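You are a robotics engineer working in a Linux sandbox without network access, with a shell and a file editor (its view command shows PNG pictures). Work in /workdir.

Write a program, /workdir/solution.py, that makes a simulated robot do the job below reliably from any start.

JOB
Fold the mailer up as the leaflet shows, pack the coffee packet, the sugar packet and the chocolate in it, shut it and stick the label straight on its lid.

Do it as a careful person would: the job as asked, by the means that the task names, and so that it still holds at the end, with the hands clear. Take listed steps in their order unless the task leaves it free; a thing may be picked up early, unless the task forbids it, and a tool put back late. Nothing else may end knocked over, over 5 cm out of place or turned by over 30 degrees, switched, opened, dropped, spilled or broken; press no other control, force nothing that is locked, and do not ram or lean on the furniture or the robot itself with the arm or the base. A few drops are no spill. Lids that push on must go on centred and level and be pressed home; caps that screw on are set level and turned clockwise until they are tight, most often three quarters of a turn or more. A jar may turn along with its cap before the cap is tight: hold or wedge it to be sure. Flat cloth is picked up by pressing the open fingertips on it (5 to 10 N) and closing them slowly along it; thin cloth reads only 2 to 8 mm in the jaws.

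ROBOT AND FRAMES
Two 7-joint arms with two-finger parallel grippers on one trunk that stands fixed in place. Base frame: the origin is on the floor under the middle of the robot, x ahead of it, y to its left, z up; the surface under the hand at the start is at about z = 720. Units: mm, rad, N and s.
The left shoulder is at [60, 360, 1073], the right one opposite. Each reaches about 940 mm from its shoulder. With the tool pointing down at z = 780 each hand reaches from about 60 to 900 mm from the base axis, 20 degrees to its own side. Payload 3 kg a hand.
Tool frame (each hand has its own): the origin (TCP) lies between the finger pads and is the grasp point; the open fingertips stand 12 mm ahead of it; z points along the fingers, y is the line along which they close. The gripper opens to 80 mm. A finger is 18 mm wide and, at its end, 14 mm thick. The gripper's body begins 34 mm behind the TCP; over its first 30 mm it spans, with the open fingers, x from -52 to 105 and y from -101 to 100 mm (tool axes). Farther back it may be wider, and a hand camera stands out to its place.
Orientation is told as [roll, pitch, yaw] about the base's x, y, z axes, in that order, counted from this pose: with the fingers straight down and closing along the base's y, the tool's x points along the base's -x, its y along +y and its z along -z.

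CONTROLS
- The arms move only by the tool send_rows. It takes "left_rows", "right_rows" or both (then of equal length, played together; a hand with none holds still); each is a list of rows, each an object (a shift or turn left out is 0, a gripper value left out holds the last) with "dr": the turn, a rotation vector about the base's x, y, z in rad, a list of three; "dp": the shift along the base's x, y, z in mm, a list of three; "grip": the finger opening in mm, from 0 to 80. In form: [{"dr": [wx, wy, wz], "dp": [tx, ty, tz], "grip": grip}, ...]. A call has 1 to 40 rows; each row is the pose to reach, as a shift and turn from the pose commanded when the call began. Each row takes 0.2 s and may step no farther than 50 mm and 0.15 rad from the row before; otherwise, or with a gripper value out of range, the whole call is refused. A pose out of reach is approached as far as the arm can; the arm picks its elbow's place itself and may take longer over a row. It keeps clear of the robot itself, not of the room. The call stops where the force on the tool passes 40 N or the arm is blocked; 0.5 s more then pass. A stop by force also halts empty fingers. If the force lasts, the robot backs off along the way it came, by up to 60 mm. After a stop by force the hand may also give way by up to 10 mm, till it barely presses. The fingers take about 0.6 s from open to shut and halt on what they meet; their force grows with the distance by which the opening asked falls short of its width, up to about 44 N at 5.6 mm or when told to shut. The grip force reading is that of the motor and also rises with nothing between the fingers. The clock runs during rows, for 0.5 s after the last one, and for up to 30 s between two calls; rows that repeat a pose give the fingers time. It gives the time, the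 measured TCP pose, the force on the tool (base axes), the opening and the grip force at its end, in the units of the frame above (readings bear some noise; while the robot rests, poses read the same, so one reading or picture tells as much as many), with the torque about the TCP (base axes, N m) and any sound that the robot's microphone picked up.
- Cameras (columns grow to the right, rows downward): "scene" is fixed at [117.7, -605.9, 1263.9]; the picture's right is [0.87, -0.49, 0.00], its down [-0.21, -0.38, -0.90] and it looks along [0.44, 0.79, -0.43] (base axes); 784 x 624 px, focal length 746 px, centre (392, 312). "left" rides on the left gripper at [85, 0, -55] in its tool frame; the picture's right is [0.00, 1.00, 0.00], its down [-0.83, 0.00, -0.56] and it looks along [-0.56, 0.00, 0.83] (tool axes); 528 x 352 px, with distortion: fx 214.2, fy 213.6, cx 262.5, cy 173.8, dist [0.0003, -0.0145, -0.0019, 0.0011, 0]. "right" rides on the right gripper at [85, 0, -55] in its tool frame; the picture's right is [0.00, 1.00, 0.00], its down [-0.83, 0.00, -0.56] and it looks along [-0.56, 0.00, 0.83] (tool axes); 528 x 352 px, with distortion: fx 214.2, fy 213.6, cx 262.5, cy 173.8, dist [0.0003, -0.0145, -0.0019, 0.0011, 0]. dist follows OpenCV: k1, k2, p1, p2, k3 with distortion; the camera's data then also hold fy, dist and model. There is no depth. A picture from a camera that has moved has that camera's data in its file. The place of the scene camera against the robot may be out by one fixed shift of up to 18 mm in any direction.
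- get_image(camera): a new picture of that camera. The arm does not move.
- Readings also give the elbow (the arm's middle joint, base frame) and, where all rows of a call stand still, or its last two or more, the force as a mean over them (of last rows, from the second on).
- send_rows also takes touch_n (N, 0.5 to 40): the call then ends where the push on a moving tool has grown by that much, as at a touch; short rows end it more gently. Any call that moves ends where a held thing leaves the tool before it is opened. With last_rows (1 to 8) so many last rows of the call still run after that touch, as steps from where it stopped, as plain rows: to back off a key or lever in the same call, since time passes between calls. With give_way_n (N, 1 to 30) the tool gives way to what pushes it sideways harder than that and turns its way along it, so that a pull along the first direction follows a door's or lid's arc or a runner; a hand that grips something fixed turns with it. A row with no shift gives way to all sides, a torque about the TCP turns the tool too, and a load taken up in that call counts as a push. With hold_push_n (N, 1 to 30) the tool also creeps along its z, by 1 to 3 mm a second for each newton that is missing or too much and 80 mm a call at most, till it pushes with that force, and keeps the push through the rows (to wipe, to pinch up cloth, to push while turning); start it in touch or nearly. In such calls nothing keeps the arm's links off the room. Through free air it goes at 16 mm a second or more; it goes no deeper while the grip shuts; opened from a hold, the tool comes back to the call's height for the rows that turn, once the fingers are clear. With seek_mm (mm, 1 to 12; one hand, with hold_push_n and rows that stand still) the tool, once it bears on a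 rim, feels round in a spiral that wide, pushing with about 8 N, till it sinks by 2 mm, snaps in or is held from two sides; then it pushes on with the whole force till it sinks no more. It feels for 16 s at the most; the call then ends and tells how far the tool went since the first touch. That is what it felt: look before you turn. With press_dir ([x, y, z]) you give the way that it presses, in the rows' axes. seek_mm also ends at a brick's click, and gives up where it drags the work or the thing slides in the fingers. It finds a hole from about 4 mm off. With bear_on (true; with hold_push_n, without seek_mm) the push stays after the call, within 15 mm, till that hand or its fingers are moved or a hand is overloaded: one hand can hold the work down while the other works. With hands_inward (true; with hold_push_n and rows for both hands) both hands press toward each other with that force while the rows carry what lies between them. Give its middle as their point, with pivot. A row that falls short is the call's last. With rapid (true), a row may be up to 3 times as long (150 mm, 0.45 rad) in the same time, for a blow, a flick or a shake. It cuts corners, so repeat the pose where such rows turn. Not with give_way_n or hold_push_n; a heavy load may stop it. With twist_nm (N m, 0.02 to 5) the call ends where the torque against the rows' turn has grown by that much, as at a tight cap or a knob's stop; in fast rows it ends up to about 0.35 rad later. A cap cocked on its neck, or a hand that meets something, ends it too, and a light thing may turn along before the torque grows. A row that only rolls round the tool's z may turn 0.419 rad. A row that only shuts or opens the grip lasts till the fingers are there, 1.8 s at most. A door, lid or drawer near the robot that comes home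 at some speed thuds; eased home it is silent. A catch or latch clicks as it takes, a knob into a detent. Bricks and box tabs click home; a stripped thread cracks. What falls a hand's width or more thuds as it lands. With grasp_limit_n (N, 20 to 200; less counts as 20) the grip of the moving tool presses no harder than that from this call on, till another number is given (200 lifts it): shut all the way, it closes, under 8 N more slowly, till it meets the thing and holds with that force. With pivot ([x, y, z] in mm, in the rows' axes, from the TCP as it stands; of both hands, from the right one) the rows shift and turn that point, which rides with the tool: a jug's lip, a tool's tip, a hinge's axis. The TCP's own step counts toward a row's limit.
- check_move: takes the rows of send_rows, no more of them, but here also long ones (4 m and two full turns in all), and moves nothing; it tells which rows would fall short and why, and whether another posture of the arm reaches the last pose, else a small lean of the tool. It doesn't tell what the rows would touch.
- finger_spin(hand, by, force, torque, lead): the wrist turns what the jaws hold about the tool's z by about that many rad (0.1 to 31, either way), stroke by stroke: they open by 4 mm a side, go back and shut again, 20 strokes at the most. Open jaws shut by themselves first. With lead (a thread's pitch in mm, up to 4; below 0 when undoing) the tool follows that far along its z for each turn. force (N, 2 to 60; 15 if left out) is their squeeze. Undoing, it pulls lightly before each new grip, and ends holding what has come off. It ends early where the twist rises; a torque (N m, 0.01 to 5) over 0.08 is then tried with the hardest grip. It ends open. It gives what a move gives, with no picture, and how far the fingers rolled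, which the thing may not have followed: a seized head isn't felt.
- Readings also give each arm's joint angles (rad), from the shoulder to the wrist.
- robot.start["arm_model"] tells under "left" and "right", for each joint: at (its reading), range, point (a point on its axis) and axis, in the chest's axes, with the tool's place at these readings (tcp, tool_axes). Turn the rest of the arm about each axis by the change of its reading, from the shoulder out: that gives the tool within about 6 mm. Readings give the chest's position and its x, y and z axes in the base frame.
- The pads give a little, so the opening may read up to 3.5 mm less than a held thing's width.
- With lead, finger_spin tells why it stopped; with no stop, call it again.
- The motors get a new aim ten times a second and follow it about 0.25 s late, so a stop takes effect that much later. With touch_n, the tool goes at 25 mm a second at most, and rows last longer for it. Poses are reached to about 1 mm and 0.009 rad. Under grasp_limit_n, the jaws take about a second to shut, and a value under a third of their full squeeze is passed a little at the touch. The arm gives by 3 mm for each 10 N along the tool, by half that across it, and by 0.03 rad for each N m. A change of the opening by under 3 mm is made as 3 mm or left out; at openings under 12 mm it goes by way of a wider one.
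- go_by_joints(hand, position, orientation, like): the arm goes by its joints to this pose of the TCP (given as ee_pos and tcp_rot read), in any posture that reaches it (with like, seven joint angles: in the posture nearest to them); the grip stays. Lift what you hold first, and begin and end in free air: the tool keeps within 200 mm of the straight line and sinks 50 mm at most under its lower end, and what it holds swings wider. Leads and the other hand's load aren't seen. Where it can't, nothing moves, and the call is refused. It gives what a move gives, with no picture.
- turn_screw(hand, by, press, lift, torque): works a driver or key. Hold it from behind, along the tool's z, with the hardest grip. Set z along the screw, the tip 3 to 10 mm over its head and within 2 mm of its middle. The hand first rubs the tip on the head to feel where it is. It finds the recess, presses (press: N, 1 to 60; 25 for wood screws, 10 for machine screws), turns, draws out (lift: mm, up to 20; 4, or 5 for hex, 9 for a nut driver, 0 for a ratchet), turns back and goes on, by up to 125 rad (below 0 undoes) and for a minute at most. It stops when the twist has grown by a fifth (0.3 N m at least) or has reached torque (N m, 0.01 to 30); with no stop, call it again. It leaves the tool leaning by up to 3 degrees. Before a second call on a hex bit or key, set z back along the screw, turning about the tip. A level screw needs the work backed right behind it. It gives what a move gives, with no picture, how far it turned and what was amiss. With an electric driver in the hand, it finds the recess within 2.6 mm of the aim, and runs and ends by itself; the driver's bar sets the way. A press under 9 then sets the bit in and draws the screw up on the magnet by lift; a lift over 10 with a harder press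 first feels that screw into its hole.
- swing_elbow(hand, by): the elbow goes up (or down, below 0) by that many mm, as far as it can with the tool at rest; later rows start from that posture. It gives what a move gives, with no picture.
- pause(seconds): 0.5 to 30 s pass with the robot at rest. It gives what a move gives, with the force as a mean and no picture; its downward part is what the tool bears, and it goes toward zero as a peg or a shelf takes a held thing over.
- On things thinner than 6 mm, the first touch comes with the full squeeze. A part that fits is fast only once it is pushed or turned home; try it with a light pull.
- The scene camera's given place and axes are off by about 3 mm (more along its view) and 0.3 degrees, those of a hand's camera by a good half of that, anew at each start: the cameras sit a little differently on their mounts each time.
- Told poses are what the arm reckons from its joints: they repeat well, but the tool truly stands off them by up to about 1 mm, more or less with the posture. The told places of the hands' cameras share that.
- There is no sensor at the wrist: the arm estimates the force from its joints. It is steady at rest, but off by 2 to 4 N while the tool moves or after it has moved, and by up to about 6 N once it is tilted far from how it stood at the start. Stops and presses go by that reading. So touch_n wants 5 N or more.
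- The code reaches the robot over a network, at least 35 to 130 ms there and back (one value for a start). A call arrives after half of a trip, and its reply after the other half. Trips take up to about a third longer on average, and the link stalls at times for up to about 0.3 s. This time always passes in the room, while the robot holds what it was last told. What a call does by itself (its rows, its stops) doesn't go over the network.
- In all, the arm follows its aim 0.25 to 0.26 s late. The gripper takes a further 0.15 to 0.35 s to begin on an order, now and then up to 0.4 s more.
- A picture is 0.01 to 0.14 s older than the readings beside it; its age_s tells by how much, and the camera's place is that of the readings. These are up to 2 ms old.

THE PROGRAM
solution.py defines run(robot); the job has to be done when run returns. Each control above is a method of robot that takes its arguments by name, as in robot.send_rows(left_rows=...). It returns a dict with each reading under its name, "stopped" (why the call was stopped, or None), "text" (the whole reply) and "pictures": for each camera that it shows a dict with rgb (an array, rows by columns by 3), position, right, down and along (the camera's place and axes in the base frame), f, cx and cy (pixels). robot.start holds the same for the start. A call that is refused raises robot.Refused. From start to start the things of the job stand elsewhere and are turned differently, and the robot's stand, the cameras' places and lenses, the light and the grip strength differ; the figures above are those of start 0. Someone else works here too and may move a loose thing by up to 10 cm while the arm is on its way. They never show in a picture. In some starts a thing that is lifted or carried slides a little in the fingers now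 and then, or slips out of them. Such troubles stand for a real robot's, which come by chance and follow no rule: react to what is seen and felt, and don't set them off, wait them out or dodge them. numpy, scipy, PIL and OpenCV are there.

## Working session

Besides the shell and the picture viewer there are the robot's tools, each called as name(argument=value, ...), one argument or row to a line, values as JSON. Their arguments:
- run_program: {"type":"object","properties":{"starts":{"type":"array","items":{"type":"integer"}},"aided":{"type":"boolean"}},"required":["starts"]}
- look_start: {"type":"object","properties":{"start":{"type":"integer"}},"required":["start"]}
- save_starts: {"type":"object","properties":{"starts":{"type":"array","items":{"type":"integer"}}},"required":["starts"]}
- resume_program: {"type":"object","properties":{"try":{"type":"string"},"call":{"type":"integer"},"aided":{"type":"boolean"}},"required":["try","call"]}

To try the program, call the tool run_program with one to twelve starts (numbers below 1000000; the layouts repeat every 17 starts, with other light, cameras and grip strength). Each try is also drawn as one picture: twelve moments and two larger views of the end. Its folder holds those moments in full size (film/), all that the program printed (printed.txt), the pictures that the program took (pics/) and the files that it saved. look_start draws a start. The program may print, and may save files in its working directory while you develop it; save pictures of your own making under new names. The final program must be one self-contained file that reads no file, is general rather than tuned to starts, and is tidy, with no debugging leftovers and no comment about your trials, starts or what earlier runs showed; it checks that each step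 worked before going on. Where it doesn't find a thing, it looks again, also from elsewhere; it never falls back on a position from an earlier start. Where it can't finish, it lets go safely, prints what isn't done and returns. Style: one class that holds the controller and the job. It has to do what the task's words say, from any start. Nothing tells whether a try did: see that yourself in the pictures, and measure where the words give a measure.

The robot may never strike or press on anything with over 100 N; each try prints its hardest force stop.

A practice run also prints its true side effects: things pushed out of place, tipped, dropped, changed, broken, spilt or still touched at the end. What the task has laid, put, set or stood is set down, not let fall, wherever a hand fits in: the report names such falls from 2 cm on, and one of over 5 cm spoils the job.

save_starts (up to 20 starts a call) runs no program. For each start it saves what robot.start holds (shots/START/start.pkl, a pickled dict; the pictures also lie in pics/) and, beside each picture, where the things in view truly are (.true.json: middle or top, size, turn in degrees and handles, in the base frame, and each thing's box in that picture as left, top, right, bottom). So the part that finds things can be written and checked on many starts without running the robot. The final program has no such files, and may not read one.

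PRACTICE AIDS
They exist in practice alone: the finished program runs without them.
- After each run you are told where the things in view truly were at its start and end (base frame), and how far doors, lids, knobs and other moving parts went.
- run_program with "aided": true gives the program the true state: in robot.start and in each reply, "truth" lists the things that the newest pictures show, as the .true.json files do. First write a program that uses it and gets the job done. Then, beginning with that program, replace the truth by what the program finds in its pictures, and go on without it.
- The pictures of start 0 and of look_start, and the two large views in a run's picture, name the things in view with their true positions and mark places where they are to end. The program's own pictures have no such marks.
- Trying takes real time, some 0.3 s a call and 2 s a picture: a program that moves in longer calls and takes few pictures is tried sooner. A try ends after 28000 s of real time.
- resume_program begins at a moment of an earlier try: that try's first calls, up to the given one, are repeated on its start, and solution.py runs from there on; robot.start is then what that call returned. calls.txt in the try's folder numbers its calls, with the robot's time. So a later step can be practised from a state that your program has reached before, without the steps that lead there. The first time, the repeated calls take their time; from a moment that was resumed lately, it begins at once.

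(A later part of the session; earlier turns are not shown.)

run_program(
  starts=[204,205,206,207,208,209,210,211,212,213,214,215],
  aided=false,
)

```text
start 204: the program ran to its end; ended at 1155 s after 567 calls; force stops 0; side effects: none; picture: runs/120_start204/film.png
truly, at the start (base frame, mm): mailer middle [459.0, 109.0, 721.0], turned -54.0 degrees; coffee packet middle [476.0, 484.0, 738.0], turned -85.0 degrees; mailer inside top [462.0, 111.0, 723.0], turned -54.0 degrees; sugar packet middle [564.0, 487.0, 737.0], turned -90.0 degrees; chocolate middle [652.0, 490.0, 736.0], turned -86.0 degrees; label middle [600.0, -202.0, 795.0], turned -71.0 degrees; mailer right back ear middle [623.0, 59.0, 721.0], turned to 0.0 degrees (shut 90.0, open 0.0); mailer right outer wall middle [543.0, -9.0, 721.0], turned to 0.0 degrees (shut 90.0, open 0.0); mailer right wall top middle [567.0, -41.0, 721.0], turned to 0.0 degrees (shut 90.0, open 0.0); mailer right inner wall middle [590.0, -73.0, 721.0], turned to 0.0 degrees (shut 90.0, open 0.0); mailer back wall middle [544.0, 171.0, 721.0], turned to -0.0 degrees (shut 90.0, open 0.0); mailer left inner wall middle [328.0, 291.0, 721.0], turned to 0.0 degrees (shut 90.0, open 0.0); mailer right lid wing middle [702.0, 131.0, 721.0], turned to 0.0 degrees (shut 90.0, open 0.0); mailer left wall top middle [351.0, 259.0, 721.0], turned to 0.0 degrees (shut 90.0, open 0.0); mailer right front ear middle [454.0, -62.0, 721.0], turned to -0.0 degrees (shut 90.0, open 0.0); mailer left back ear middle [464.0, 281.0, 721.0], turned to 0.0 degrees (shut 90.0, open 0.0)
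truly, at the end (base frame, mm): label middle [460.0, -18.0, 794.0], turned -90.0 degrees; mailer right wall top middle [460.0, -106.0, 795.0], turned to 80.3 degrees (shut 90.0, open 0.0); mailer left wall top middle [460.0, 104.0, 795.0], turned to 79.3 degrees (shut 90.0, open 0.0); mailer right lid wing middle [460.0, -98.0, 764.0], turned to 89.2 degrees (shut 90.0, open 0.0); mailer right outer wall middle [460.0, -109.0, 758.0], turned to 89.7 degrees (shut 90.0, open 0.0); mailer left lid wing middle [460.0, 97.0, 765.0], turned to 89.2 degrees (shut 90.0, open 0.0); mailer left outer wall middle [460.0, 108.0, 758.0], turned to 89.7 degrees (shut 90.0, open 0.0); mailer right inner wall middle [460.0, -102.0, 760.0], turned to 99.1 degrees (shut 90.0, open 0.0); mailer left inner wall middle [460.0, 101.0, 760.0], turned to 100.1 degrees (shut 90.0, open 0.0); mailer lid middle [461.0, -1.0, 792.0], turned to 91.5 degrees (shut 90.0, open 0.0); label feeder middle [625.0, -193.0, 757.0], turned -71.0 degrees; mailer front wall middle [390.0, -1.0, 758.0], turned to 89.3 degrees (shut 90.0, open 0.0); mailer back wall middle [528.0, -1.0, 758.0], turned to 90.5 degrees (shut 90.0, open 0.0); corn mill crank middle [510.0, -579.0, 905.0], turned to -0.0 degrees (shut 0.0, open 360.0); order board middle [571.0, 487.0, 735.0], turned -88.0 degrees
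truly, parts that move: mailer right back ear turns from 90 (shut) to 0 (open) degrees: 0 at the start, -37.7 to 151.2 on the way, 89.6 at the end; mailer right outer wall turns from 90 (shut) to 0 (open) degrees: 0 at the start, 0 to 90.4 on the way, 89.7 at the end; mailer right wall top turns from 90 (shut) to 0 (open) degrees: 0 at the start, -0.4 to 99.8 on the way, 80.3 at the end; mailer right inner wall turns from 90 (shut) to 0 (open) degrees: 0 at the start, -0.4 to 108.7 on the way, 99.1 at the end; mailer back wall turns from 90 (shut) to 0 (open) degrees: -0 at the start, -1.4 to 150.4 on the way, 90.5 at the end; mailer left inner wall turns from 90 (shut) to 0 (open) degrees: 0 at the start, 0 to 117.7 on the way, 100.1 at the end; mailer right lid wing turns from 90 (shut) to 0 (open) degrees: 0 at the start, -97.2 to 146.8 on the way, 89.2 at the end; mailer left wall top turns from 90 (shut) to 0 (open) degrees: 0 at the start, 0 to 99 on the way, 79.3 at the end
The mailer is folded, packed, shut and labelled.

start 205: the program ran to its end; ended at 1114 s after 542 calls; force stops 0; side effects: none; picture: runs/120_start205/film.png
truly, at the start (base frame, mm): mailer middle [502.0, -48.0, 721.0], turned -85.0 degrees; coffee packet middle [772.0, 346.0, 738.0], turned 82.0 degrees; mailer inside top [506.0, -48.0, 723.0], turned -85.0 degrees; sugar packet middle [685.0, 363.0, 737.0], turned 77.0 degrees; chocolate middle [599.0, 380.0, 736.0], turned 81.0 degrees; label middle [669.0, -373.0, 795.0], turned -108.0 degrees; mailer back wall middle [607.0, -40.0, 721.0], turned to -0.0 degrees (shut 90.0, open 0.0); mailer right back ear middle [617.0, -176.0, 721.0], turned to 0.0 degrees (shut 90.0, open 0.0); mailer right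 outer wall middle [514.0, -193.0, 721.0], turned to 0.0 degrees (shut 90.0, open 0.0); mailer lid middle [711.0, -32.0, 721.0], turned to 0.0 degrees (shut 90.0, open 0.0); mailer right lid wing middle [722.0, -156.0, 721.0], turned to 0.0 degrees (shut 90.0, open 0.0); mailer right wall top middle [517.0, -233.0, 721.0], turned to 0.0 degrees (shut 90.0, open 0.0); mailer right inner wall middle [520.0, -272.0, 721.0], turned to 0.0 degrees (shut 90.0, open 0.0); mailer front wall middle [397.0, -57.0, 721.0], turned to 0.0 degrees (shut 90.0, open 0.0); mailer left back ear middle [595.0, 96.0, 721.0], turned to 0.0 degrees (shut 90.0, open 0.0); mailer right front ear middle [409.0, -193.0, 721.0], turned to -0.0 degrees (shut 90.0, open 0.0)
truly, at the end (base frame, mm): label middle [460.0, -21.0, 794.0], turned -89.0 degrees; mailer left wall top middle [458.0, 101.0, 795.0], turned to 80.3 degrees (shut 90.0, open 0.0); mailer right wall top middle [460.0, -109.0, 795.0], turned to 80.3 degrees (shut 90.0, open 0.0); mailer left lid wing middle [459.0, 94.0, 765.0], turned to 89.2 degrees (shut 90.0, open 0.0); mailer right lid wing middle [461.0, -101.0, 764.0], turned to 89.2 degrees (shut 90.0, open 0.0); mailer left outer wall middle [458.0, 105.0, 758.0], turned to 89.7 degrees (shut 90.0, open 0.0); mailer right outer wall middle [460.0, -112.0, 758.0], turned to 89.7 degrees (shut 90.0, open 0.0); mailer left inner wall middle [458.0, 98.0, 760.0], turned to 99.1 degrees (shut 90.0, open 0.0); mailer right inner wall middle [460.0, -105.0, 760.0], turned to 99.1 degrees (shut 90.0, open 0.0); mailer lid middle [460.0, -4.0, 792.0], turned to 91.4 degrees (shut 90.0, open 0.0); mailer front wall middle [390.0, -5.0, 758.0], turned to 89.4 degrees (shut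 90.0, open 0.0); mailer tuck flap middle [393.0, -4.0, 757.0], turned to 88.2 degrees (shut 90.0, open 0.0); mailer back wall middle [528.0, -3.0, 758.0], turned to 90.5 degrees (shut 90.0, open 0.0); label feeder middle [694.0, -381.0, 757.0], turned -108.0 degrees; order board middle [678.0, 365.0, 735.0], turned 79.0 degrees
truly, parts that move: mailer back wall turns from 90 (shut) to 0 (open) degrees: -0 at the start, -1.3 to 152.9 on the way, 90.5 at the end; mailer right back ear turns from 90 (shut) to 0 (open) degrees: 0 at the start, -47.6 to 153.7 on the way, 89.6 at the end; mailer right outer wall turns from 90 (shut) to 0 (open) degrees: 0 at the start, 0 to 90.3 on the way, 89.7 at the end; mailer lid turns from 90 (shut) to 0 (open) degrees: 0 at the start, -5.3 to 91.4 on the way, 91.4 at the end; mailer right lid wing turns from 90 (shut) to 0 (open) degrees: 0 at the start, -95.1 to 142.2 on the way, 89.2 at the end; mailer right wall top turns from 90 (shut) to 0 (open) degrees: 0 at the start, -0.2 to 99.6 on the way, 80.3 at the end; mailer right inner wall turns from 90 (shut) to 0 (open) degrees: 0 at the start, -0.2 to 115 on the way, 99.1 at the end; mailer front wall turns from 90 (shut) to 0 (open) degrees: 0 at the start, -5.3 to 90.9 on the way, 89.4 at the end
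The mailer is folded, packed, shut and labelled.

start 206: the program ran to its end; ended at 1171 s after 564 calls; force stops 0; side effects: none; picture: runs/120_start206/film.png
truly, at the start (base frame, mm): mailer middle [490.0, 107.0, 721.0], turned -69.0 degrees; coffee packet middle [599.0, 443.0, 738.0], turned -77.0 degrees; mailer inside top [494.0, 109.0, 723.0], turned -69.0 degrees; sugar packet middle [686.0, 457.0, 737.0], turned -82.0 degrees; chocolate middle [773.0, 472.0, 736.0], turned -78.0 degrees; label middle [659.0, -241.0, 795.0], turned -92.0 degrees; mailer left inner wall middle [409.0, 317.0, 721.0], turned to 0.0 degrees (shut 90.0, open 0.0); mailer left wall top middle [424.0, 280.0, 721.0], turned to 0.0 degrees (shut 90.0, open 0.0); mailer left outer wall middle [438.0, 243.0, 721.0], turned to 0.0 degrees (shut 90.0, open 0.0); mailer left back ear middle [538.0, 272.0, 721.0], turned to 0.0 degrees (shut 90.0, open 0.0); mailer right outer wall middle [542.0, -28.0, 721.0], turned to 0.0 degrees (shut 90.0, open 0.0); mailer right wall top middle [557.0, -65.0, 721.0], turned to 0.0 degrees (shut 90.0, open 0.0); mailer right inner wall middle [571.0, -102.0, 721.0], turned to 0.0 degrees (shut 90.0, open 0.0); mailer right front ear middle [442.0, -57.0, 721.0], turned to -0.0 degrees (shut 90.0, open 0.0); mailer right back ear middle [637.0, 18.0, 721.0], turned to 0.0 degrees (shut 90.0, open 0.0); mailer left lid wing middle [642.0, 300.0, 721.0], turned to 0.0 degrees (shut 90.0, open 0.0)
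truly, at the end (base frame, mm): mailer middle [458.0, -2.0, 721.0], turned -90.0 degrees; label middle [456.0, -19.0, 794.0], turned -90.0 degrees; mailer right wall top middle [458.0, -107.0, 795.0], turned to 80.5 degrees (shut 90.0, open 0.0); mailer left wall top middle [459.0, 103.0, 795.0], turned to 79.8 degrees (shut 90.0, open 0.0); mailer right lid wing middle [458.0, -99.0, 764.0], turned to 89.2 degrees (shut 90.0, open 0.0); mailer left lid wing middle [460.0, 96.0, 765.0], turned to 89.2 degrees (shut 90.0, open 0.0); mailer right outer wall middle [458.0, -110.0, 758.0], turned to 89.7 degrees (shut 90.0, open 0.0); mailer left outer wall middle [459.0, 107.0, 758.0], turned to 89.7 degrees (shut 90.0, open 0.0); mailer right inner wall middle [458.0, -103.0, 760.0], turned to 98.9 degrees (shut 90.0, open 0.0); mailer left inner wall middle [459.0, 100.0, 760.0], turned to 99.6 degrees (shut 90.0, open 0.0); mailer lid middle [459.0, -2.0, 792.0], turned to 91.3 degrees (shut 90.0, open 0.0); mailer front wall middle [389.0, -1.0, 758.0], turned to 89.4 degrees (shut 90.0, open 0.0); mailer tuck flap middle [392.0, -1.0, 757.0], turned to 88.3 degrees (shut 90.0, open 0.0); mailer back wall middle [527.0, -2.0, 758.0], turned to 90.7 degrees (shut 90.0, open 0.0); label feeder middle [685.0, -242.0, 757.0], turned -92.0 degrees; corn mill crank middle [560.0, -629.0, 905.0], turned to -0.0 degrees (shut 0.0, open 360.0)
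truly, parts that move: mailer left inner wall turns from 90 (shut) to 0 (open) degrees: 0 at the start, -0.2 to 109.9 on the way, 99.6 at the end; mailer left wall top turns from 90 (shut) to 0 (open) degrees: 0 at the start, 0 to 99.5 on the way, 79.8 at the end; mailer left outer wall turns from 90 (shut) to 0 (open) degrees: 0 at the start, 0 to 90.4 on the way, 89.7 at the end; mailer left back ear turns from 90 (shut) to 0 (open) degrees: 0 at the start, -41.5 to 151.2 on the way, 89.6 at the end; mailer right outer wall turns from 90 (shut) to 0 (open) degrees: 0 at the start, 0 to 90.4 on the way, 89.7 at the end; mailer right wall top turns from 90 (shut) to 0 (open) degrees: 0 at the start, -0.1 to 99.5 on the way, 80.5 at the end; mailer right inner wall turns from 90 (shut) to 0 (open) degrees: 0 at the start, -0.1 to 110.8 on the way, 98.9 at the end; mailer right front ear turns from 90 (shut) to 0 (open) degrees: -0 at the start, -0 to 144.2 on the way, 89.6 at the end
The mailer is folded, packed, shut and labelled.

start 207: the program ran to its end; ended at 1154 s after 551 calls; force stops 0; side effects: none; picture: runs/120_start207/film.png
truly, at the start (base frame, mm): mailer middle [484.0, 26.0, 721.0], turned -103.0 degrees; coffee packet middle [598.0, 493.0, 738.0], turned -110.0 degrees; mailer inside top [488.0, 25.0, 723.0], turned -103.0 degrees; sugar packet middle [679.0, 458.0, 737.0], turned -115.0 degrees; chocolate middle [760.0, 423.0, 736.0], turned -111.0 degrees; label middle [613.0, -309.0, 795.0], turned -116.0 degrees; mailer right back ear middle [555.0, -130.0, 721.0], turned to 0.0 degrees (shut 90.0, open 0.0); mailer right lid wing middle [661.0, -143.0, 721.0], turned to 0.0 degrees (shut 90.0, open 0.0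); mailer right outer wall middle [452.0, -115.0, 721.0], turned to 0.0 degrees (shut 90.0, open 0.0); mailer back wall middle [587.0, 2.0, 721.0], turned to -0.0 degrees (shut 90.0, open 0.0); mailer right wall top middle [443.0, -154.0, 721.0], turned to 0.0 degrees (shut 90.0, open 0.0); label feeder middle [636.0, -320.0, 757.0], turned -116.0 degrees; mailer lid middle [688.0, -21.0, 721.0], turned to 0.0 degrees (shut 90.0, open 0.0); mailer right inner wall middle [434.0, -192.0, 721.0], turned to 0.0 degrees (shut 90.0, open 0.0); mailer tuck flap middle [786.0, -44.0, 721.0], turned to -0.0 degrees (shut 90.0, open 0.0); mailer right front ear middle [352.0, -83.0, 721.0], turned to -0.0 degrees (shut 90.0, open 0.0)
truly, at the end (base frame, mm): label middle [463.0, -19.0, 794.0], turned -89.0 degrees; mailer right wall top middle [464.0, -106.0, 795.0], turned to 80.4 degrees (shut 90.0, open 0.0); mailer left wall top middle [461.0, 104.0, 795.0], turned to 80.2 degrees (shut 90.0, open 0.0); mailer left lid wing middle [462.0, 96.0, 765.0], turned to 89.2 degrees (shut 90.0, open 0.0); mailer right lid wing middle [465.0, -99.0, 764.0], turned to 89.2 degrees (shut 90.0, open 0.0); mailer right outer wall middle [464.0, -110.0, 758.0], turned to 89.7 degrees (shut 90.0, open 0.0); mailer left outer wall middle [461.0, 107.0, 758.0], turned to 89.7 degrees (shut 90.0, open 0.0); mailer right inner wall middle [464.0, -103.0, 760.0], turned to 99.0 degrees (shut 90.0, open 0.0); mailer left inner wall middle [461.0, 100.0, 760.0], turned to 99.2 degrees (shut 90.0, open 0.0); mailer lid middle [463.0, -1.0, 792.0], turned to 91.5 degrees (shut 90.0, open 0.0); label feeder middle [636.0, -320.0, 757.0], turned -116.0 degrees; mailer front wall middle [393.0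, -2.0, 758.0], turned to 89.4 degrees (shut 90.0, open 0.0); mailer back wall middle [531.0, 0.0, 758.0], turned to 90.5 degrees (shut 90.0, open 0.0); corn mill crank middle [560.0, -629.0, 905.0], turned to -0.0 degrees (shut 0.0, open 360.0); order board middle [685.0, 455.0, 735.0], turned -113.0 degrees
truly, parts that move: mailer right back ear turns from 90 (shut) to 0 (open) degrees: 0 at the start, -46.3 to 153.9 on the way, 89.6 at the end; mailer right lid wing turns from 90 (shut) to 0 (open) degrees: 0 at the start, -96.1 to 147 on the way, 89.2 at the end; mailer right outer wall turns from 90 (shut) to 0 (open) degrees: 0 at the start, 0 to 90.4 on the way, 89.7 at the end; mailer back wall turns from 90 (shut) to 0 (open) degrees: -0 at the start, -1.4 to 152.6 on the way, 90.5 at the end; mailer right wall top turns from 90 (shut) to 0 (open) degrees: 0 at the start, -0.3 to 99.5 on the way, 80.4 at the end; mailer lid turns from 90 (shut) to 0 (open) degrees: 0 at the start, -5.4 to 91.5 on the way, 91.5 at the end; mailer right inner wall turns from 90 (shut) to 0 (open) degrees: 0 at the start, -0.2 to 109.1 on the way, 99 at the end; mailer tuck flap turns from 90 (shut) to 0 (open) degrees: -0 at the start, -0.2 to 112 on the way, 88.1 at the end
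The mailer is folded, packed, shut and labelled.

start 208: the program ran to its end; ended at 1154 s after 568 calls; force stops 0; side effects: none; picture: runs/120_start208/film.png
truly, at the start (base frame, mm): mailer middle [374.0, -87.0, 721.0], turned -97.0 degrees; coffee packet middle [441.0, 300.0, 738.0], turned -96.0 degrees; mailer inside top [377.0, -87.0, 723.0], turned -97.0 degrees; sugar packet middle [528.0, 286.0, 737.0], turned -101.0 degrees; chocolate middle [615.0, 272.0, 736.0], turned -97.0 degrees; label middle [495.0, -445.0, 795.0], turned -94.0 degrees; mailer right lid wing middle [567.0, -236.0, 721.0], turned to 0.0 degrees (shut 90.0, open 0.0); label feeder middle [521.0, -447.0, 757.0], turned -94.0 degrees; mailer right back ear middle [460.0, -235.0, 721.0], turned to 0.0 degrees (shut 90.0, open 0.0); mailer lid middle [581.0, -112.0, 721.0], turned to 0.0 degrees (shut 90.0, open 0.0); mailer tuck flap middle [681.0, -124.0, 721.0], turned to -0.0 degrees (shut 90.0, open 0.0); order board middle [535.0, 285.0, 735.0], turned -99.0 degrees; mailer back wall middle [478.0, -99.0, 721.0], turned to -0.0 degrees (shut 90.0, open 0.0); mailer left inner wall middle [401.0, 136.0, 721.0], turned to 0.0 degrees (shut 90.0, open 0.0); mailer left wall top middle [396.0, 97.0, 721.0], turned to 0.0 degrees (shut 90.0, open 0.0); mailer right outer wall middle [356.0, -230.0, 721.0], turned to 0.0 degrees (shut 90.0, open 0.0)
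truly, at the end (base frame, mm): label middle [462.0, -21.0, 794.0], turned -91.0 degrees; mailer right wall top middle [456.0, -108.0, 795.0], turned to 79.7 degrees (shut 90.0, open 0.0); mailer left wall top middle [459.0, 102.0, 795.0], turned to 80.5 degrees (shut 90.0, open 0.0); mailer right lid wing middle [457.0, -100.0, 764.0], turned to 89.2 degrees (shut 90.0, open 0.0); mailer left lid wing middle [460.0, 95.0, 765.0], turned to 89.2 degrees (shut 90.0, open 0.0); mailer right outer wall middle [456.0, -111.0, 758.0], turned to 89.7 degrees (shut 90.0, open 0.0); mailer left outer wall middle [459.0, 106.0, 758.0], turned to 89.7 degrees (shut 90.0, open 0.0); mailer right inner wall middle [456.0, -104.0, 760.0], turned to 99.7 degrees (shut 90.0, open 0.0); mailer left inner wall middle [459.0, 99.0, 760.0], turned to 98.9 degrees (shut 90.0, open 0.0); mailer lid middle [458.0, -3.0, 792.0], turned to 91.2 degrees (shut 90.0, open 0.0); order board middle [535.0, 285.0, 735.0], turned -99.0 degrees; mailer front wall middle [388.0, -2.0, 758.0], turned to 89.4 degrees (shut 90.0, open 0.0); mailer back wall middle [526.0, -4.0, 758.0], turned to 90.7 degrees (shut 90.0, open 0.0); label feeder middle [521.0, -447.0, 757.0], turned -94.0 degrees
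truly, parts that move: mailer right lid wing turns from 90 (shut) to 0 (open) degrees: 0 at the start, -95 to 145 on the way, 89.2 at the end; mailer right back ear turns from 90 (shut) to 0 (open) degrees: 0 at the start, -47.3 to 149.9 on the way, 89.6 at the end; mailer lid turns from 90 (shut) to 0 (open) degrees: 0 at the start, -4.9 to 91.2 on the way, 91.2 at the end; mailer tuck flap turns from 90 (shut) to 0 (open) degrees: -0 at the start, -0.2 to 111 on the way, 88.4 at the end; mailer back wall turns from 90 (shut) to 0 (open) degrees: -0 at the start, -1.4 to 152.8 on the way, 90.7 at the end; mailer left inner wall turns from 90 (shut) to 0 (open) degrees: 0 at the start, -0.1 to 106 on the way, 98.9 at the end; mailer left wall top turns from 90 (shut) to 0 (open) degrees: 0 at the start, -0.1 to 99.2 on the way, 80.5 at the end; mailer right outer wall turns from 90 (shut) to 0 (open) degrees: 0 at the start, 0 to 90.3 on the way, 89.7 at the end
The mailer is folded, packed, shut and labelled.

start 209: the program ran to its end; ended at 1168 s after 574 calls; force stops 3, the hardest at 55 N; side effects: none; picture: runs/120_start209/film.png
truly, at the start (base frame, mm): mailer middle [503.0, -68.0, 721.0], turned -60.0 degrees; coffee packet middle [572.0, 337.0, 738.0], turned -99.0 degrees; mailer inside top [506.0, -66.0, 723.0], turned -60.0 degrees; sugar packet middle [658.0, 319.0, 737.0], turned -104.0 degrees; chocolate middle [744.0, 301.0, 736.0], turned -100.0 degrees; label middle [669.0, -431.0, 795.0], turned -122.0 degrees; order board middle [665.0, 318.0, 735.0], turned -102.0 degrees; mailer left lid wing middle [621.0, 147.0, 721.0], turned to 0.0 degrees (shut 90.0, open 0.0); mailer right outer wall middle [576.0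, -193.0, 721.0], turned to 0.0 degrees (shut 90.0, open 0.0); mailer right wall top middle [597.0, -227.0, 721.0], turned to 0.0 degrees (shut 90.0, open 0.0); mailer right inner wall middle [617.0, -261.0, 721.0], turned to 0.0 degrees (shut 90.0, open 0.0); mailer right back ear middle [662.0, -132.0, 721.0], turned to 0.0 degrees (shut 90.0, open 0.0); mailer right front ear middle [482.0, -238.0, 721.0], turned to -0.0 degrees (shut 90.0, open 0.0); mailer left back ear middle [523.0, 103.0, 721.0], turned to 0.0 degrees (shut 90.0, open 0.0); mailer back wall middle [594.0, -14.0, 721.0], turned to -0.0 degrees (shut 90.0, open 0.0); mailer front wall middle [412.0, -121.0, 721.0], turned to 0.0 degrees (shut 90.0, open 0.0)
truly, at the end (base frame, mm): label middle [453.0, -16.0, 794.0], turned -89.0 degrees; mailer right wall top middle [453.0, -105.0, 795.0], turned to 80.8 degrees (shut 90.0, open 0.0); mailer left wall top middle [450.0, 105.0, 794.0], turned to 93.0 degrees (shut 90.0, open 0.0); mailer right lid wing middle [453.0, -98.0, 764.0], turned to 89.2 degrees (shut 90.0, open 0.0); mailer right outer wall middle [453.0, -109.0, 758.0], turned to 89.7 degrees (shut 90.0, open 0.0); mailer left lid wing middle [451.0, 97.0, 765.0], turned to 89.2 degrees (shut 90.0, open 0.0); mailer left outer wall middle [450.0, 108.0, 758.0], turned to 89.6 degrees (shut 90.0, open 0.0); mailer right inner wall middle [453.0, -102.0, 760.0], turned to 98.6 degrees (shut 90.0, open 0.0); mailer left inner wall middle [450.0, 101.0, 758.0], turned to 86.5 degrees (shut 90.0, open 0.0); mailer lid middle [452.0, 0.0, 792.0], turned to 91.3 degrees (shut 90.0, open 0.0); mailer front wall middle [382.0, -1.0, 758.0], turned to 89.3 degrees (shut 90.0, open 0.0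); mailer back wall middle [520.0, 0.0, 758.0], turned to 90.6 degrees (shut 90.0, open 0.0); order board middle [665.0, 318.0, 735.0], turned -102.0 degrees; label feeder middle [691.0, -445.0, 757.0], turned -122.0 degrees
truly, parts that move: mailer left lid wing turns from 90 (shut) to 0 (open) degrees: 0 at the start, -94.1 to 140.6 on the way, 89.2 at the end; mailer right outer wall turns from 90 (shut) to 0 (open) degrees: 0 at the start, 0 to 90.3 on the way, 89.7 at the end; mailer right wall top turns from 90 (shut) to 0 (open) degrees: 0 at the start, -0.3 to 99.3 on the way, 80.8 at the end; mailer right inner wall turns from 90 (shut) to 0 (open) degrees: 0 at the start, -0.2 to 109.4 on the way, 98.6 at the end; mailer right back ear turns from 90 (shut) to 0 (open) degrees: 0 at the start, -52.9 to 150.2 on the way, 89.6 at the end; mailer right front ear turns from 90 (shut) to 0 (open) degrees: -0 at the start, -0 to 146.7 on the way, 89.6 at the end; mailer left back ear turns from 90 (shut) to 0 (open) degrees: 0 at the start, -52.9 to 151.7 on the way, 89.6 at the end; mailer back wall turns from 90 (shut) to 0 (open) degrees: -0 at the start, -1.4 to 154.4 on the way, 90.6 at the end
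The mailer is folded, packed, shut and labelled.

start 210: the program ran to its end; ended at 1178 s after 548 calls; force stops 1, the hardest at 40 N; side effects: none; picture: runs/120_start210/film.png
truly, at the start (base frame, mm): mailer middle [405.0, -47.0, 721.0], turned -94.0 degrees; coffee packet middle [448.0, 310.0, 738.0], turned -84.0 degrees; mailer inside top [409.0, -47.0, 723.0], turned -94.0 degrees; sugar packet middle [536.0, 315.0, 737.0], turned -89.0 degrees; chocolate middle [624.0, 319.0, 736.0], turned -85.0 degrees; label middle [581.0, -387.0, 795.0], turned -119.0 degrees; mailer right lid wing middle [606.0, -187.0, 721.0], turned to 0.0 degrees (shut 90.0, open 0.0); order board middle [543.0, 315.0, 735.0], turned -87.0 degrees; mailer lid middle [614.0, -62.0, 721.0], turned to 0.0 degrees (shut 90.0, open 0.0); mailer right back ear middle [499.0, -190.0, 721.0], turned to 0.0 degrees (shut 90.0, open 0.0); mailer tuck flap middle [714.0, -70.0, 721.0], turned to -0.0 degrees (shut 90.0, open 0.0); mailer back wall middle [511.0, -55.0, 721.0], turned to -0.0 degrees (shut 90.0, open 0.0); mailer left inner wall middle [422.0, 177.0, 721.0], turned to 0.0 degrees (shut 90.0, open 0.0); mailer leaflet middle [877.0, -71.0, 853.0], turned -85.0 degrees; label feeder middle [604.0, -400.0, 757.0], turned -119.0 degrees; mailer left wall top middle [419.0, 138.0, 721.0], turned to 0.0 degrees (shut 90.0, open 0.0)
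truly, at the end (base frame, mm): label middle [459.0, -18.0, 794.0], turned -90.0 degrees; mailer right wall top middle [458.0, -107.0, 795.0], turned to 81.1 degrees (shut 90.0, open 0.0); mailer left wall top middle [457.0, 104.0, 795.0], turned to 81.4 degrees (shut 90.0, open 0.0); mailer right lid wing middle [459.0, -99.0, 764.0], turned to 89.2 degrees (shut 90.0, open 0.0); mailer left lid wing middle [458.0, 96.0, 765.0], turned to 89.2 degrees (shut 90.0, open 0.0); mailer right outer wall middle [458.0, -110.0, 758.0], turned to 89.7 degrees (shut 90.0, open 0.0); mailer left outer wall middle [457.0, 107.0, 758.0], turned to 89.7 degrees (shut 90.0, open 0.0); mailer right inner wall middle [458.0, -103.0, 760.0], turned to 98.3 degrees (shut 90.0, open 0.0); mailer left inner wall middle [457.0, 100.0, 760.0], turned to 98.0 degrees (shut 90.0, open 0.0); mailer lid middle [459.0, -1.0, 792.0], turned to 91.5 degrees (shut 90.0, open 0.0); order board middle [543.0, 315.0, 735.0], turned -87.0 degrees; mailer front wall middle [388.0, -2.0, 758.0], turned to 89.3 degrees (shut 90.0, open 0.0); mailer back wall middle [526.0, -1.0, 758.0], turned to 90.5 degrees (shut 90.0, open 0.0); label feeder middle [604.0, -400.0, 757.0], turned -119.0 degrees
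truly, parts that move: mailer right lid wing turns from 90 (shut) to 0 (open) degrees: 0 at the start, -96.8 to 146.9 on the way, 89.2 at the end; mailer lid turns from 90 (shut) to 0 (open) degrees: 0 at the start, -5.4 to 91.5 on the way, 91.5 at the end; mailer right back ear turns from 90 (shut) to 0 (open) degrees: 0 at the start, -47.1 to 150.7 on the way, 89.6 at the end; mailer tuck flap turns from 90 (shut) to 0 (open) degrees: -0 at the start, -0.3 to 111.7 on the way, 88.2 at the end; mailer back wall turns from 90 (shut) to 0 (open) degrees: -0 at the start, -1.3 to 152.8 on the way, 90.5 at the end; mailer left inner wall turns from 90 (shut) to 0 (open) degrees: 0 at the start, -0.1 to 106.7 on the way, 98 at the end; mailer left wall top turns from 90 (shut) to 0 (open) degrees: 0 at the start, -0.1 to 99.5 on the way, 81.4 at the end; mailer right inner wall turns from 90 (shut) to 0 (open) degrees: 0 at the start, 0 to 105.7 on the way, 98.3 at the end
The mailer is folded, packed, shut and labelled.

start 211: the program ran to its end; ended at 1341 s after 695 calls; force stops 3, the hardest at 51 N; side effects: none; picture: runs/120_start211/film.png
truly, at the start (base frame, mm): mailer middle [485.0, -36.0, 721.0], turned -91.0 degrees; coffee packet middle [521.0, 327.0, 738.0], turned -94.0 degrees; mailer inside top [489.0, -36.0, 723.0], turned -91.0 degrees; sugar packet middle [608.0, 315.0, 737.0], turned -99.0 degrees; chocolate middle [695.0, 304.0, 736.0], turned -95.0 degrees; label middle [667.0, -465.0, 795.0], turned -89.0 degrees; mailer right back ear middle [587.0, -175.0, 721.0], turned to 0.0 degrees (shut 90.0, open 0.0); mailer right lid wing middle [693.0, -166.0, 721.0], turned to 0.0 degrees (shut 90.0, open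 0.0); mailer left inner wall middle [490.0, 188.0, 721.0], turned to 0.0 degrees (shut 90.0, open 0.0); mailer right outer wall middle [482.0, -181.0, 721.0], turned to 0.0 degrees (shut 90.0, open 0.0); mailer back wall middle [591.0, -38.0, 721.0], turned to -0.0 degrees (shut 90.0, open 0.0); mailer left wall top middle [490.0, 149.0, 721.0], turned to 0.0 degrees (shut 90.0, open 0.0); mailer right wall top middle [481.0, -221.0, 721.0], turned to 0.0 degrees (shut 90.0, open 0.0); mailer lid middle [695.0, -41.0, 721.0], turned to 0.0 degrees (shut 90.0, open 0.0); mailer right inner wall middle [480.0, -260.0, 721.0], turned to 0.0 degrees (shut 90.0, open 0.0); order board middle [615.0, 315.0, 735.0], turned -97.0 degrees
truly, at the end (base frame, mm): mailer middle [420.0, 0.0, 721.0], turned -90.0 degrees; coffee packet middle [431.0, 54.0, 733.0], turned 0.0 degrees; mailer inside top [424.0, 0.0, 723.0], turned -90.0 degrees; sugar packet middle [434.0, -55.0, 732.0], turned 3.0 degrees; chocolate middle [434.0, -2.0, 731.0], turned -1.0 degrees; label middle [355.0, -17.0, 779.0], turned -90.0 degrees; mailer left lid wing middle [451.0, 103.0, 858.0], turned to 77.6 degrees (shut 90.0, open 0.0); mailer right lid wing middle [450.0, -99.0, 858.0], turned to 84.9 degrees (shut 90.0, open 0.0); mailer tuck flap middle [435.0, 0.0, 934.0], turned to 69.6 degrees (shut 90.0, open 0.0); mailer right wall top middle [420.0, -105.0, 795.0], turned to 79.6 degrees (shut 90.0, open 0.0); mailer left wall top middle [420.0, 106.0, 794.0], turned to 94.7 degrees (shut 90.0, open 0.0); mailer lid middle [478.0, 0.0, 861.0], turned to 8.0 degrees (shut 90.0, open 0.0); mailer right outer wall middle [420.0, -108.0, 758.0], turned to 89.7 degrees (shut 90.0, open 0.0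); mailer left outer wall middle [420.0, 109.0, 758.0], turned to 89.7 degrees (shut 90.0, open 0.0); mailer right inner wall middle [420.0, -101.0, 760.0], turned to 99.7 degrees (shut 90.0, open 0.0); mailer left inner wall middle [420.0, 102.0, 758.0], turned to 84.7 degrees (shut 90.0, open 0.0)
truly, parts that move: mailer right back ear turns from 90 (shut) to 0 (open) degrees: 0 at the start, -48 to 151.2 on the way, 89.6 at the end; mailer right lid wing turns from 90 (shut) to 0 (open) degrees: 0 at the start, -96.9 to 144.6 on the way, 84.9 at the end; mailer left inner wall turns from 90 (shut) to 0 (open) degrees: 0 at the start, -0.1 to 108.6 on the way, 84.7 at the end; mailer right outer wall turns from 90 (shut) to 0 (open) degrees: 0 at the start, 0 to 90.3 on the way, 89.7 at the end; mailer back wall turns from 90 (shut) to 0 (open) degrees: -0 at the start, -1.3 to 153 on the way, 90.8 at the end; mailer left wall top turns from 90 (shut) to 0 (open) degrees: 0 at the start, -0.2 to 99.4 on the way, 94.7 at the end; mailer right wall top turns from 90 (shut) to 0 (open) degrees: 0 at the start, -0.2 to 99.7 on the way, 79.6 at the end; mailer lid turns from 90 (shut) to 0 (open) degrees: 0 at the start, -5.1 to 21.7 on the way, 8 at the end
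Stopped: the label is not to be seen. Not done: stick the label on.

start 212: the program ran to its end; ended at 1211 s after 590 calls; force stops 0; side effects: parcel board was pushed out of place; picture: runs/120_start212/film.png
truly, at the start (base frame, mm): mailer middle [511.0, -18.0, 721.0], turned -105.0 degrees; coffee packet middle [611.0, 333.0, 738.0], turned -80.0 degrees; mailer inside top [515.0, -19.0, 723.0], turned -105.0 degrees; sugar packet middle [699.0, 343.0, 737.0], turned -85.0 degrees; chocolate middle [786.0, 354.0, 736.0], turned -81.0 degrees; label middle [672.0, -367.0, 795.0], turned -84.0 degrees; mailer right back ear middle [578.0, -176.0, 721.0], turned to 0.0 degrees (shut 90.0, open 0.0); label feeder middle [698.0, -364.0, 757.0], turned -84.0 degrees; mailer right lid wing middle [684.0, -191.0, 721.0], turned to 0.0 degrees (shut 90.0, open 0.0); mailer left inner wall middle [568.0, 199.0, 721.0], turned to 0.0 degrees (shut 90.0, open 0.0); mailer right wall top middle [465.0, -196.0, 721.0], turned to 0.0 degrees (shut 90.0, open 0.0); mailer right outer wall middle [475.0, -158.0, 721.0], turned to 0.0 degrees (shut 90.0, open 0.0); mailer left wall top middle [558.0, 161.0, 721.0], turned to 0.0 degrees (shut 90.0, open 0.0); mailer right inner wall middle [455.0, -234.0, 721.0], turned to 0.0 degrees (shut 90.0, open 0.0); mailer left front ear middle [445.0, 141.0, 721.0], turned to -0.0 degrees (shut 90.0, open 0.0); mailer lid middle [714.0, -70.0, 721.0], turned to 0.0 degrees (shut 90.0, open 0.0)
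truly, at the end (base frame, mm): label middle [461.0, -18.0, 794.0], turned -89.0 degrees; mailer left wall top middle [456.0, 105.0, 795.0], turned to 80.7 degrees (shut 90.0, open 0.0); mailer right wall top middle [461.0, -105.0, 795.0], turned to 80.1 degrees (shut 90.0, open 0.0); mailer left lid wing middle [457.0, 97.0, 765.0], turned to 89.2 degrees (shut 90.0, open 0.0); mailer right lid wing middle [462.0, -98.0, 764.0], turned to 89.2 degrees (shut 90.0, open 0.0); mailer left outer wall middle [456.0, 108.0, 758.0], turned to 89.7 degrees (shut 90.0, open 0.0); mailer right outer wall middle [461.0, -109.0, 758.0], turned to 89.7 degrees (shut 90.0, open 0.0); mailer left inner wall middle [456.0, 101.0, 760.0], turned to 98.7 degrees (shut 90.0, open 0.0); mailer right inner wall middle [461.0, -102.0, 760.0], turned to 99.3 degrees (shut 90.0, open 0.0); mailer lid middle [459.0, 0.0, 792.0], turned to 91.4 degrees (shut 90.0, open 0.0); mailer front wall middle [389.0, -2.0, 758.0], turned to 89.4 degrees (shut 90.0, open 0.0); mailer back wall middle [527.0, 1.0, 758.0], turned to 90.6 degrees (shut 90.0, open 0.0); order board middle [652.0, 335.0, 735.0], turned -82.0 degrees; label feeder middle [698.0, -364.0, 757.0], turned -84.0 degrees
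truly, parts that move: mailer right back ear turns from 90 (shut) to 0 (open) degrees: 0 at the start, -46.8 to 151.9 on the way, 89.6 at the end; mailer right lid wing turns from 90 (shut) to 0 (open) degrees: 0 at the start, -95.7 to 147.9 on the way, 89.2 at the end; mailer left inner wall turns from 90 (shut) to 0 (open) degrees: 0 at the start, 0 to 116.7 on the way, 98.7 at the end; mailer right wall top turns from 90 (shut) to 0 (open) degrees: 0 at the start, -0.1 to 99.7 on the way, 80.1 at the end; mailer right outer wall turns from 90 (shut) to 0 (open) degrees: 0 at the start, 0 to 90.4 on the way, 89.7 at the end; mailer left wall top turns from 90 (shut) to 0 (open) degrees: 0 at the start, 0 to 99.4 on the way, 80.7 at the end; mailer right inner wall turns from 90 (shut) to 0 (open) degrees: 0 at the start, 0 to 111.1 on the way, 99.3 at the end; mailer left front ear turns from 90 (shut) to 0 (open) degrees: -0 at the start, -0 to 143.6 on the way, 89.6 at the end
The mailer is folded, packed, shut and labelled.

start 213: the program ran to its end; ended at 1260 s after 662 calls; force stops 2, the hardest at 54 N; side effects: none; picture: runs/120_start213/film.png
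truly, at the start (base frame, mm): mailer middle [429.0, -23.0, 721.0], turned -80.0 degrees; coffee packet middle [645.0, 465.0, 738.0], turned -177.0 degrees; mailer inside top [433.0, -22.0, 723.0], turned -80.0 degrees; sugar packet middle [645.0, 377.0, 737.0], turned 178.0 degrees; chocolate middle [644.0, 289.0, 736.0], turned -178.0 degrees; label middle [591.0, -372.0, 795.0], turned -94.0 degrees; order board middle [645.0, 370.0, 735.0], turned 180.0 degrees; mailer left inner wall middle [390.0, 198.0, 721.0], turned to 0.0 degrees (shut 90.0, open 0.0); mailer left wall top middle [397.0, 159.0, 721.0], turned to 0.0 degrees (shut 90.0, open 0.0); mailer right lid wing middle [658.0, -109.0, 721.0], turned to 0.0 degrees (shut 90.0, open 0.0); mailer left back ear middle [508.0, 129.0, 721.0], turned to 0.0 degrees (shut 90.0, open 0.0); mailer right back ear middle [556.0, -139.0, 721.0], turned to 0.0 degrees (shut 90.0, open 0.0); mailer left outer wall middle [404.0, 120.0, 721.0], turned to 0.0 degrees (shut 90.0, open 0.0); mailer left lid wing middle [615.0, 136.0, 721.0], turned to 0.0 degrees (shut 90.0, open 0.0); mailer lid middle [636.0, 13.0, 721.0], turned to 0.0 degrees (shut 90.0, open 0.0); mailer back wall middle [533.0, -5.0, 721.0], turned to -0.0 degrees (shut 90.0, open 0.0)
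truly, at the end (base frame, mm): mailer middle [411.0, -4.0, 721.0], turned -90.0 degrees; coffee packet middle [421.0, 49.0, 733.0], turned -179.0 degrees; mailer inside top [415.0, -4.0, 723.0], turned -90.0 degrees; sugar packet middle [424.0, -59.0, 732.0], turned -177.0 degrees; chocolate middle [423.0, -6.0, 731.0], turned 179.0 degrees; label middle [430.0, -235.0, 720.0], turned 177.0 degrees; mailer left lid wing middle [443.0, 100.0, 859.0], turned to 77.5 degrees (shut 90.0, open 0.0); mailer right lid wing middle [443.0, -103.0, 859.0], turned to 85.3 degrees (shut 90.0, open 0.0); mailer tuck flap middle [431.0, -3.0, 940.0], turned to 60.5 degrees (shut 90.0, open 0.0); mailer right wall top middle [412.0, -109.0, 795.0], turned to 80.4 degrees (shut 90.0, open 0.0); mailer left wall top middle [410.0, 102.0, 794.0], turned to 93.5 degrees (shut 90.0, open 0.0); mailer lid middle [470.0, -3.0, 861.0], turned to 6.6 degrees (shut 90.0, open 0.0); mailer left outer wall middle [410.0, 105.0, 758.0], turned to 89.7 degrees (shut 90.0, open 0.0); mailer right outer wall middle [412.0, -112.0, 758.0], turned to 89.7 degrees (shut 90.0, open 0.0); mailer right inner wall middle [412.0, -105.0, 760.0], turned to 98.9 degrees (shut 90.0, open 0.0); mailer left inner wall middle [410.0, 98.0, 758.0], turned to 85.9 degrees (shut 90.0, open 0.0)
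truly, parts that move: mailer left inner wall turns from 90 (shut) to 0 (open) degrees: 0 at the start, -0.1 to 112.8 on the way, 85.9 at the end; mailer left wall top turns from 90 (shut) to 0 (open) degrees: 0 at the start, -0.1 to 99.5 on the way, 93.5 at the end; mailer right lid wing turns from 90 (shut) to 0 (open) degrees: 0 at the start, -95.7 to 145.3 on the way, 85.3 at the end; mailer left back ear turns from 90 (shut) to 0 (open) degrees: 0 at the start, -42.7 to 150.8 on the way, 89.6 at the end; mailer right back ear turns from 90 (shut) to 0 (open) degrees: 0 at the start, -42.7 to 149 on the way, 89.6 at the end; mailer left outer wall turns from 90 (shut) to 0 (open) degrees: 0 at the start, -0.1 to 90.4 on the way, 89.7 at the end; mailer left lid wing turns from 90 (shut) to 0 (open) degrees: 0 at the start, -95.6 to 131.1 on the way, 77.5 at the end; mailer lid turns from 90 (shut) to 0 (open) degrees: 0 at the start, -5.6 to 17.8 on the way, 6.6 at the end
Stopped: the label is not to be seen. Not done: stick the label on.

start 214: the program ran to its end; ended at 1096 s after 530 calls; force stops 0; side effects: none; picture: runs/120_start214/film.png
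truly, at the start (base frame, mm): mailer middle [502.0, 31.0, 721.0], turned -99.0 degrees; coffee packet middle [567.0, 423.0, 738.0], turned -101.0 degrees; mailer inside top [506.0, 30.0, 723.0], turned -99.0 degrees; sugar packet middle [652.0, 403.0, 737.0], turned -106.0 degrees; chocolate middle [738.0, 382.0, 736.0], turned -102.0 degrees; label middle [658.0, -249.0, 795.0], turned -103.0 degrees; mailer right back ear middle [583.0, -120.0, 721.0], turned to 0.0 degrees (shut 90.0, open 0.0); order board middle [659.0, 401.0, 735.0], turned -104.0 degrees; label feeder middle [683.0, -255.0, 757.0], turned -103.0 degrees; mailer right lid wing middle [690.0, -125.0, 721.0], turned to 0.0 degrees (shut 90.0, open 0.0); mailer back wall middle [606.0, 14.0, 721.0], turned to -0.0 degrees (shut 90.0, open 0.0); mailer right outer wall middle [479.0, -113.0, 721.0], turned to 0.0 degrees (shut 90.0, open 0.0); mailer left inner wall middle [537.0, 252.0, 721.0], turned to 0.0 degrees (shut 90.0, open 0.0); mailer right wall top middle [473.0, -152.0, 721.0], turned to 0.0 degrees (shut 90.0, open 0.0); mailer lid middle [709.0, -2.0, 721.0], turned to 0.0 degrees (shut 90.0, open 0.0); mailer right inner wall middle [467.0, -191.0, 721.0], turned to 0.0 degrees (shut 90.0, open 0.0)
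truly, at the end (base frame, mm): label middle [461.0, -21.0, 794.0], turned -90.0 degrees; mailer right wall top middle [459.0, -109.0, 795.0], turned to 80.9 degrees (shut 90.0, open 0.0); mailer left wall top middle [459.0, 101.0, 795.0], turned to 79.7 degrees (shut 90.0, open 0.0); mailer right outer wall middle [459.0, -113.0, 758.0], turned to 89.7 degrees (shut 90.0, open 0.0); mailer left outer wall middle [459.0, 104.0, 758.0], turned to 89.7 degrees (shut 90.0, open 0.0); mailer right inner wall middle [459.0, -105.0, 760.0], turned to 98.5 degrees (shut 90.0, open 0.0); mailer left inner wall middle [459.0, 97.0, 760.0], turned to 99.7 degrees (shut 90.0, open 0.0); mailer lid middle [460.0, -4.0, 792.0], turned to 91.5 degrees (shut 90.0, open 0.0); mailer front wall middle [390.0, -4.0, 758.0], turned to 89.3 degrees (shut 90.0, open 0.0); mailer tuck flap middle [393.0, -4.0, 757.0], turned to 88.1 degrees (shut 90.0, open 0.0); mailer back wall middle [528.0, -4.0, 758.0], turned to 90.5 degrees (shut 90.0, open 0.0); label feeder middle [683.0, -255.0, 757.0], turned -103.0 degrees; order board middle [659.0, 401.0, 735.0], turned -104.0 degrees; corn mill crank middle [560.0, -629.0, 905.0], turned to -0.0 degrees (shut 0.0, open 360.0)
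truly, parts that move: mailer right back ear turns from 90 (shut) to 0 (open) degrees: 0 at the start, -42.1 to 152.4 on the way, 89.6 at the end; mailer right lid wing turns from 90 (shut) to 0 (open) degrees: 0 at the start, -96.1 to 144.7 on the way, 89.2 at the end; mailer back wall turns from 90 (shut) to 0 (open) degrees: -0 at the start, -1.3 to 151.5 on the way, 90.5 at the end; mailer right outer wall turns from 90 (shut) to 0 (open) degrees: 0 at the start, 0 to 90.4 on the way, 89.7 at the end; mailer left inner wall turns from 90 (shut) to 0 (open) degrees: 0 at the start, 0 to 117.5 on the way, 99.7 at the end; mailer right wall top turns from 90 (shut) to 0 (open) degrees: 0 at the start, -0.1 to 99.6 on the way, 80.9 at the end; mailer lid turns from 90 (shut) to 0 (open) degrees: 0 at the start, -5.1 to 91.5 on the way, 91.5 at the end; mailer right inner wall turns from 90 (shut) to 0 (open) degrees: 0 at the start, 0 to 110.2 on the way, 98.5 at the end
The mailer is folded, packed, shut and labelled.

start 215: the program ran to its end; ended at 1143 s after 554 calls; force stops 0; side effects: none; picture: runs/120_start215/film.png
truly, at the start (base frame, mm): mailer middle [468.0, 56.0, 721.0], turned -100.0 degrees; coffee packet middle [670.0, 275.0, 738.0], turned -5.0 degrees; mailer inside top [472.0, 56.0, 723.0], turned -100.0 degrees; sugar packet middle [682.0, 362.0, 737.0], turned -10.0 degrees; chocolate middle [693.0, 449.0, 736.0], turned -6.0 degrees; label middle [662.0, -340.0, 795.0], turned -117.0 degrees; mailer left inner wall middle [507.0, 277.0, 721.0], turned to 0.0 degrees (shut 90.0, open 0.0); mailer left wall top middle [501.0, 238.0, 721.0], turned to 0.0 degrees (shut 90.0, open 0.0); mailer left outer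 wall middle [494.0, 199.0, 721.0], turned to 0.0 degrees (shut 90.0, open 0.0); order board middle [682.0, 369.0, 735.0], turned -8.0 degrees; mailer right back ear middle [547.0, -96.0, 721.0], turned to 0.0 degrees (shut 90.0, open 0.0); mailer right lid wing middle [654.0, -103.0, 721.0], turned to 0.0 degrees (shut 90.0, open 0.0); mailer left front ear middle [389.0, 209.0, 721.0], turned to -0.0 degrees (shut 90.0, open 0.0); mailer left back ear middle [595.0, 172.0, 721.0], turned to 0.0 degrees (shut 90.0, open 0.0); mailer right outer wall middle [443.0, -86.0, 721.0], turned to 0.0 degrees (shut 90.0, open 0.0); mailer right wall top middle [436.0, -126.0, 721.0], turned to 0.0 degrees (shut 90.0, open 0.0)
truly, at the end (base frame, mm): mailer middle [457.0, -1.0, 721.0], turned -90.0 degrees; label middle [457.0, -18.0, 794.0], turned -90.0 degrees; mailer left wall top middle [457.0, 104.0, 794.0], turned to 92.9 degrees (shut 90.0, open 0.0); mailer right wall top middle [458.0, -106.0, 794.0], turned to 92.9 degrees (shut 90.0, open 0.0); mailer left lid wing middle [458.0, 96.0, 765.0], turned to 89.2 degrees (shut 90.0, open 0.0); mailer right lid wing middle [459.0, -98.0, 764.0], turned to 89.2 degrees (shut 90.0, open 0.0); mailer left outer wall middle [457.0, 108.0, 758.0], turned to 89.6 degrees (shut 90.0, open 0.0); mailer right outer wall middle [458.0, -110.0, 758.0], turned to 89.6 degrees (shut 90.0, open 0.0); mailer left inner wall middle [457.0, 100.0, 758.0], turned to 86.5 degrees (shut 90.0, open 0.0); mailer right inner wall middle [458.0, -102.0, 758.0], turned to 86.5 degrees (shut 90.0, open 0.0); mailer right front ear middle [420.0, -106.0, 757.0], turned to 89.6 degrees (shut 90.0, open 0.0); mailer lid middle [458.0, -1.0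, 792.0], turned to 91.5 degrees (shut 90.0, open 0.0); mailer front wall middle [388.0, -1.0, 758.0], turned to 89.3 degrees (shut 90.0, open 0.0); mailer tuck flap middle [391.0, -1.0, 757.0], turned to 88.1 degrees (shut 90.0, open 0.0); mailer back wall middle [526.0, -1.0, 758.0], turned to 90.5 degrees (shut 90.0, open 0.0); label feeder middle [686.0, -351.0, 757.0], turned -117.0 degrees
truly, parts that move: mailer left inner wall turns from 90 (shut) to 0 (open) degrees: 0 at the start, 0 to 111.2 on the way, 86.5 at the end; mailer left wall top turns from 90 (shut) to 0 (open) degrees: 0 at the start, 0 to 99.6 on the way, 92.9 at the end; mailer left outer wall turns from 90 (shut) to 0 (open) degrees: 0 at the start, -0.1 to 90.4 on the way, 89.6 at the end; mailer right back ear turns from 90 (shut) to 0 (open) degrees: 0 at the start, -45.2 to 153.9 on the way, 89.6 at the end; mailer right lid wing turns from 90 (shut) to 0 (open) degrees: 0 at the start, -93.9 to 138.8 on the way, 89.2 at the end; mailer left front ear turns from 90 (shut) to 0 (open) degrees: -0 at the start, -0 to 144.6 on the way, 89.6 at the end; mailer left back ear turns from 90 (shut) to 0 (open) degrees: 0 at the start, -45.2 to 153.7 on the way, 89.6 at the end; mailer right outer wall turns from 90 (shut) to 0 (open) degrees: 0 at the start, 0 to 90.4 on the way, 89.6 at the end
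The mailer is folded, packed, shut and labelled.
```

```bash
cd /workdir/runs; ls 120_start211 120_start211/film; ls 120_start211/pics | tail -30 | tr '\n' ' '; for s in 209 210 211 212 213; do echo "== $s"; grep -nE -i "stop|reach|thud" 120_start$s/calls.txt | cut -c1-220 | head -12; done; head -5 120_start211/calls.txt | cut -c1-200
```

```text
120_start211:
calls.txt
film
film.png
pics
printed.txt
solution.py

120_start211/film:
00_0s.png
01_37s.png
02_91s.png
03_142s.png
04_210s.png
05_303s.png
06_485s.png
07_672s.png
08_829s.png
09_970s.png
10_1196s.png
11_1341s.png
709_right.json 709_right.png 711_right.json 711_right.png 713_right.json 713_right.png 720_right.json 720_right.png 722_right.json 722_right.png 724_right.json 724_right.png 726_right.json 726_right.png 728_right.json 728_right.png 734_right.json 734_right.png 736_right.json 736_right.png 738_right.json 738_right.png 740_right.json 740_right.png 742_right.json 742_right.png 751_left.json 751_left.png 752_right.json 752_right.png == 209
== 210
== 211
== 212
== 213
1 1.6 s send_rows
2 1.7 s get_image
3 1.9 s get_image
4 7.3 s get_image
5 7.7 s get_image
```

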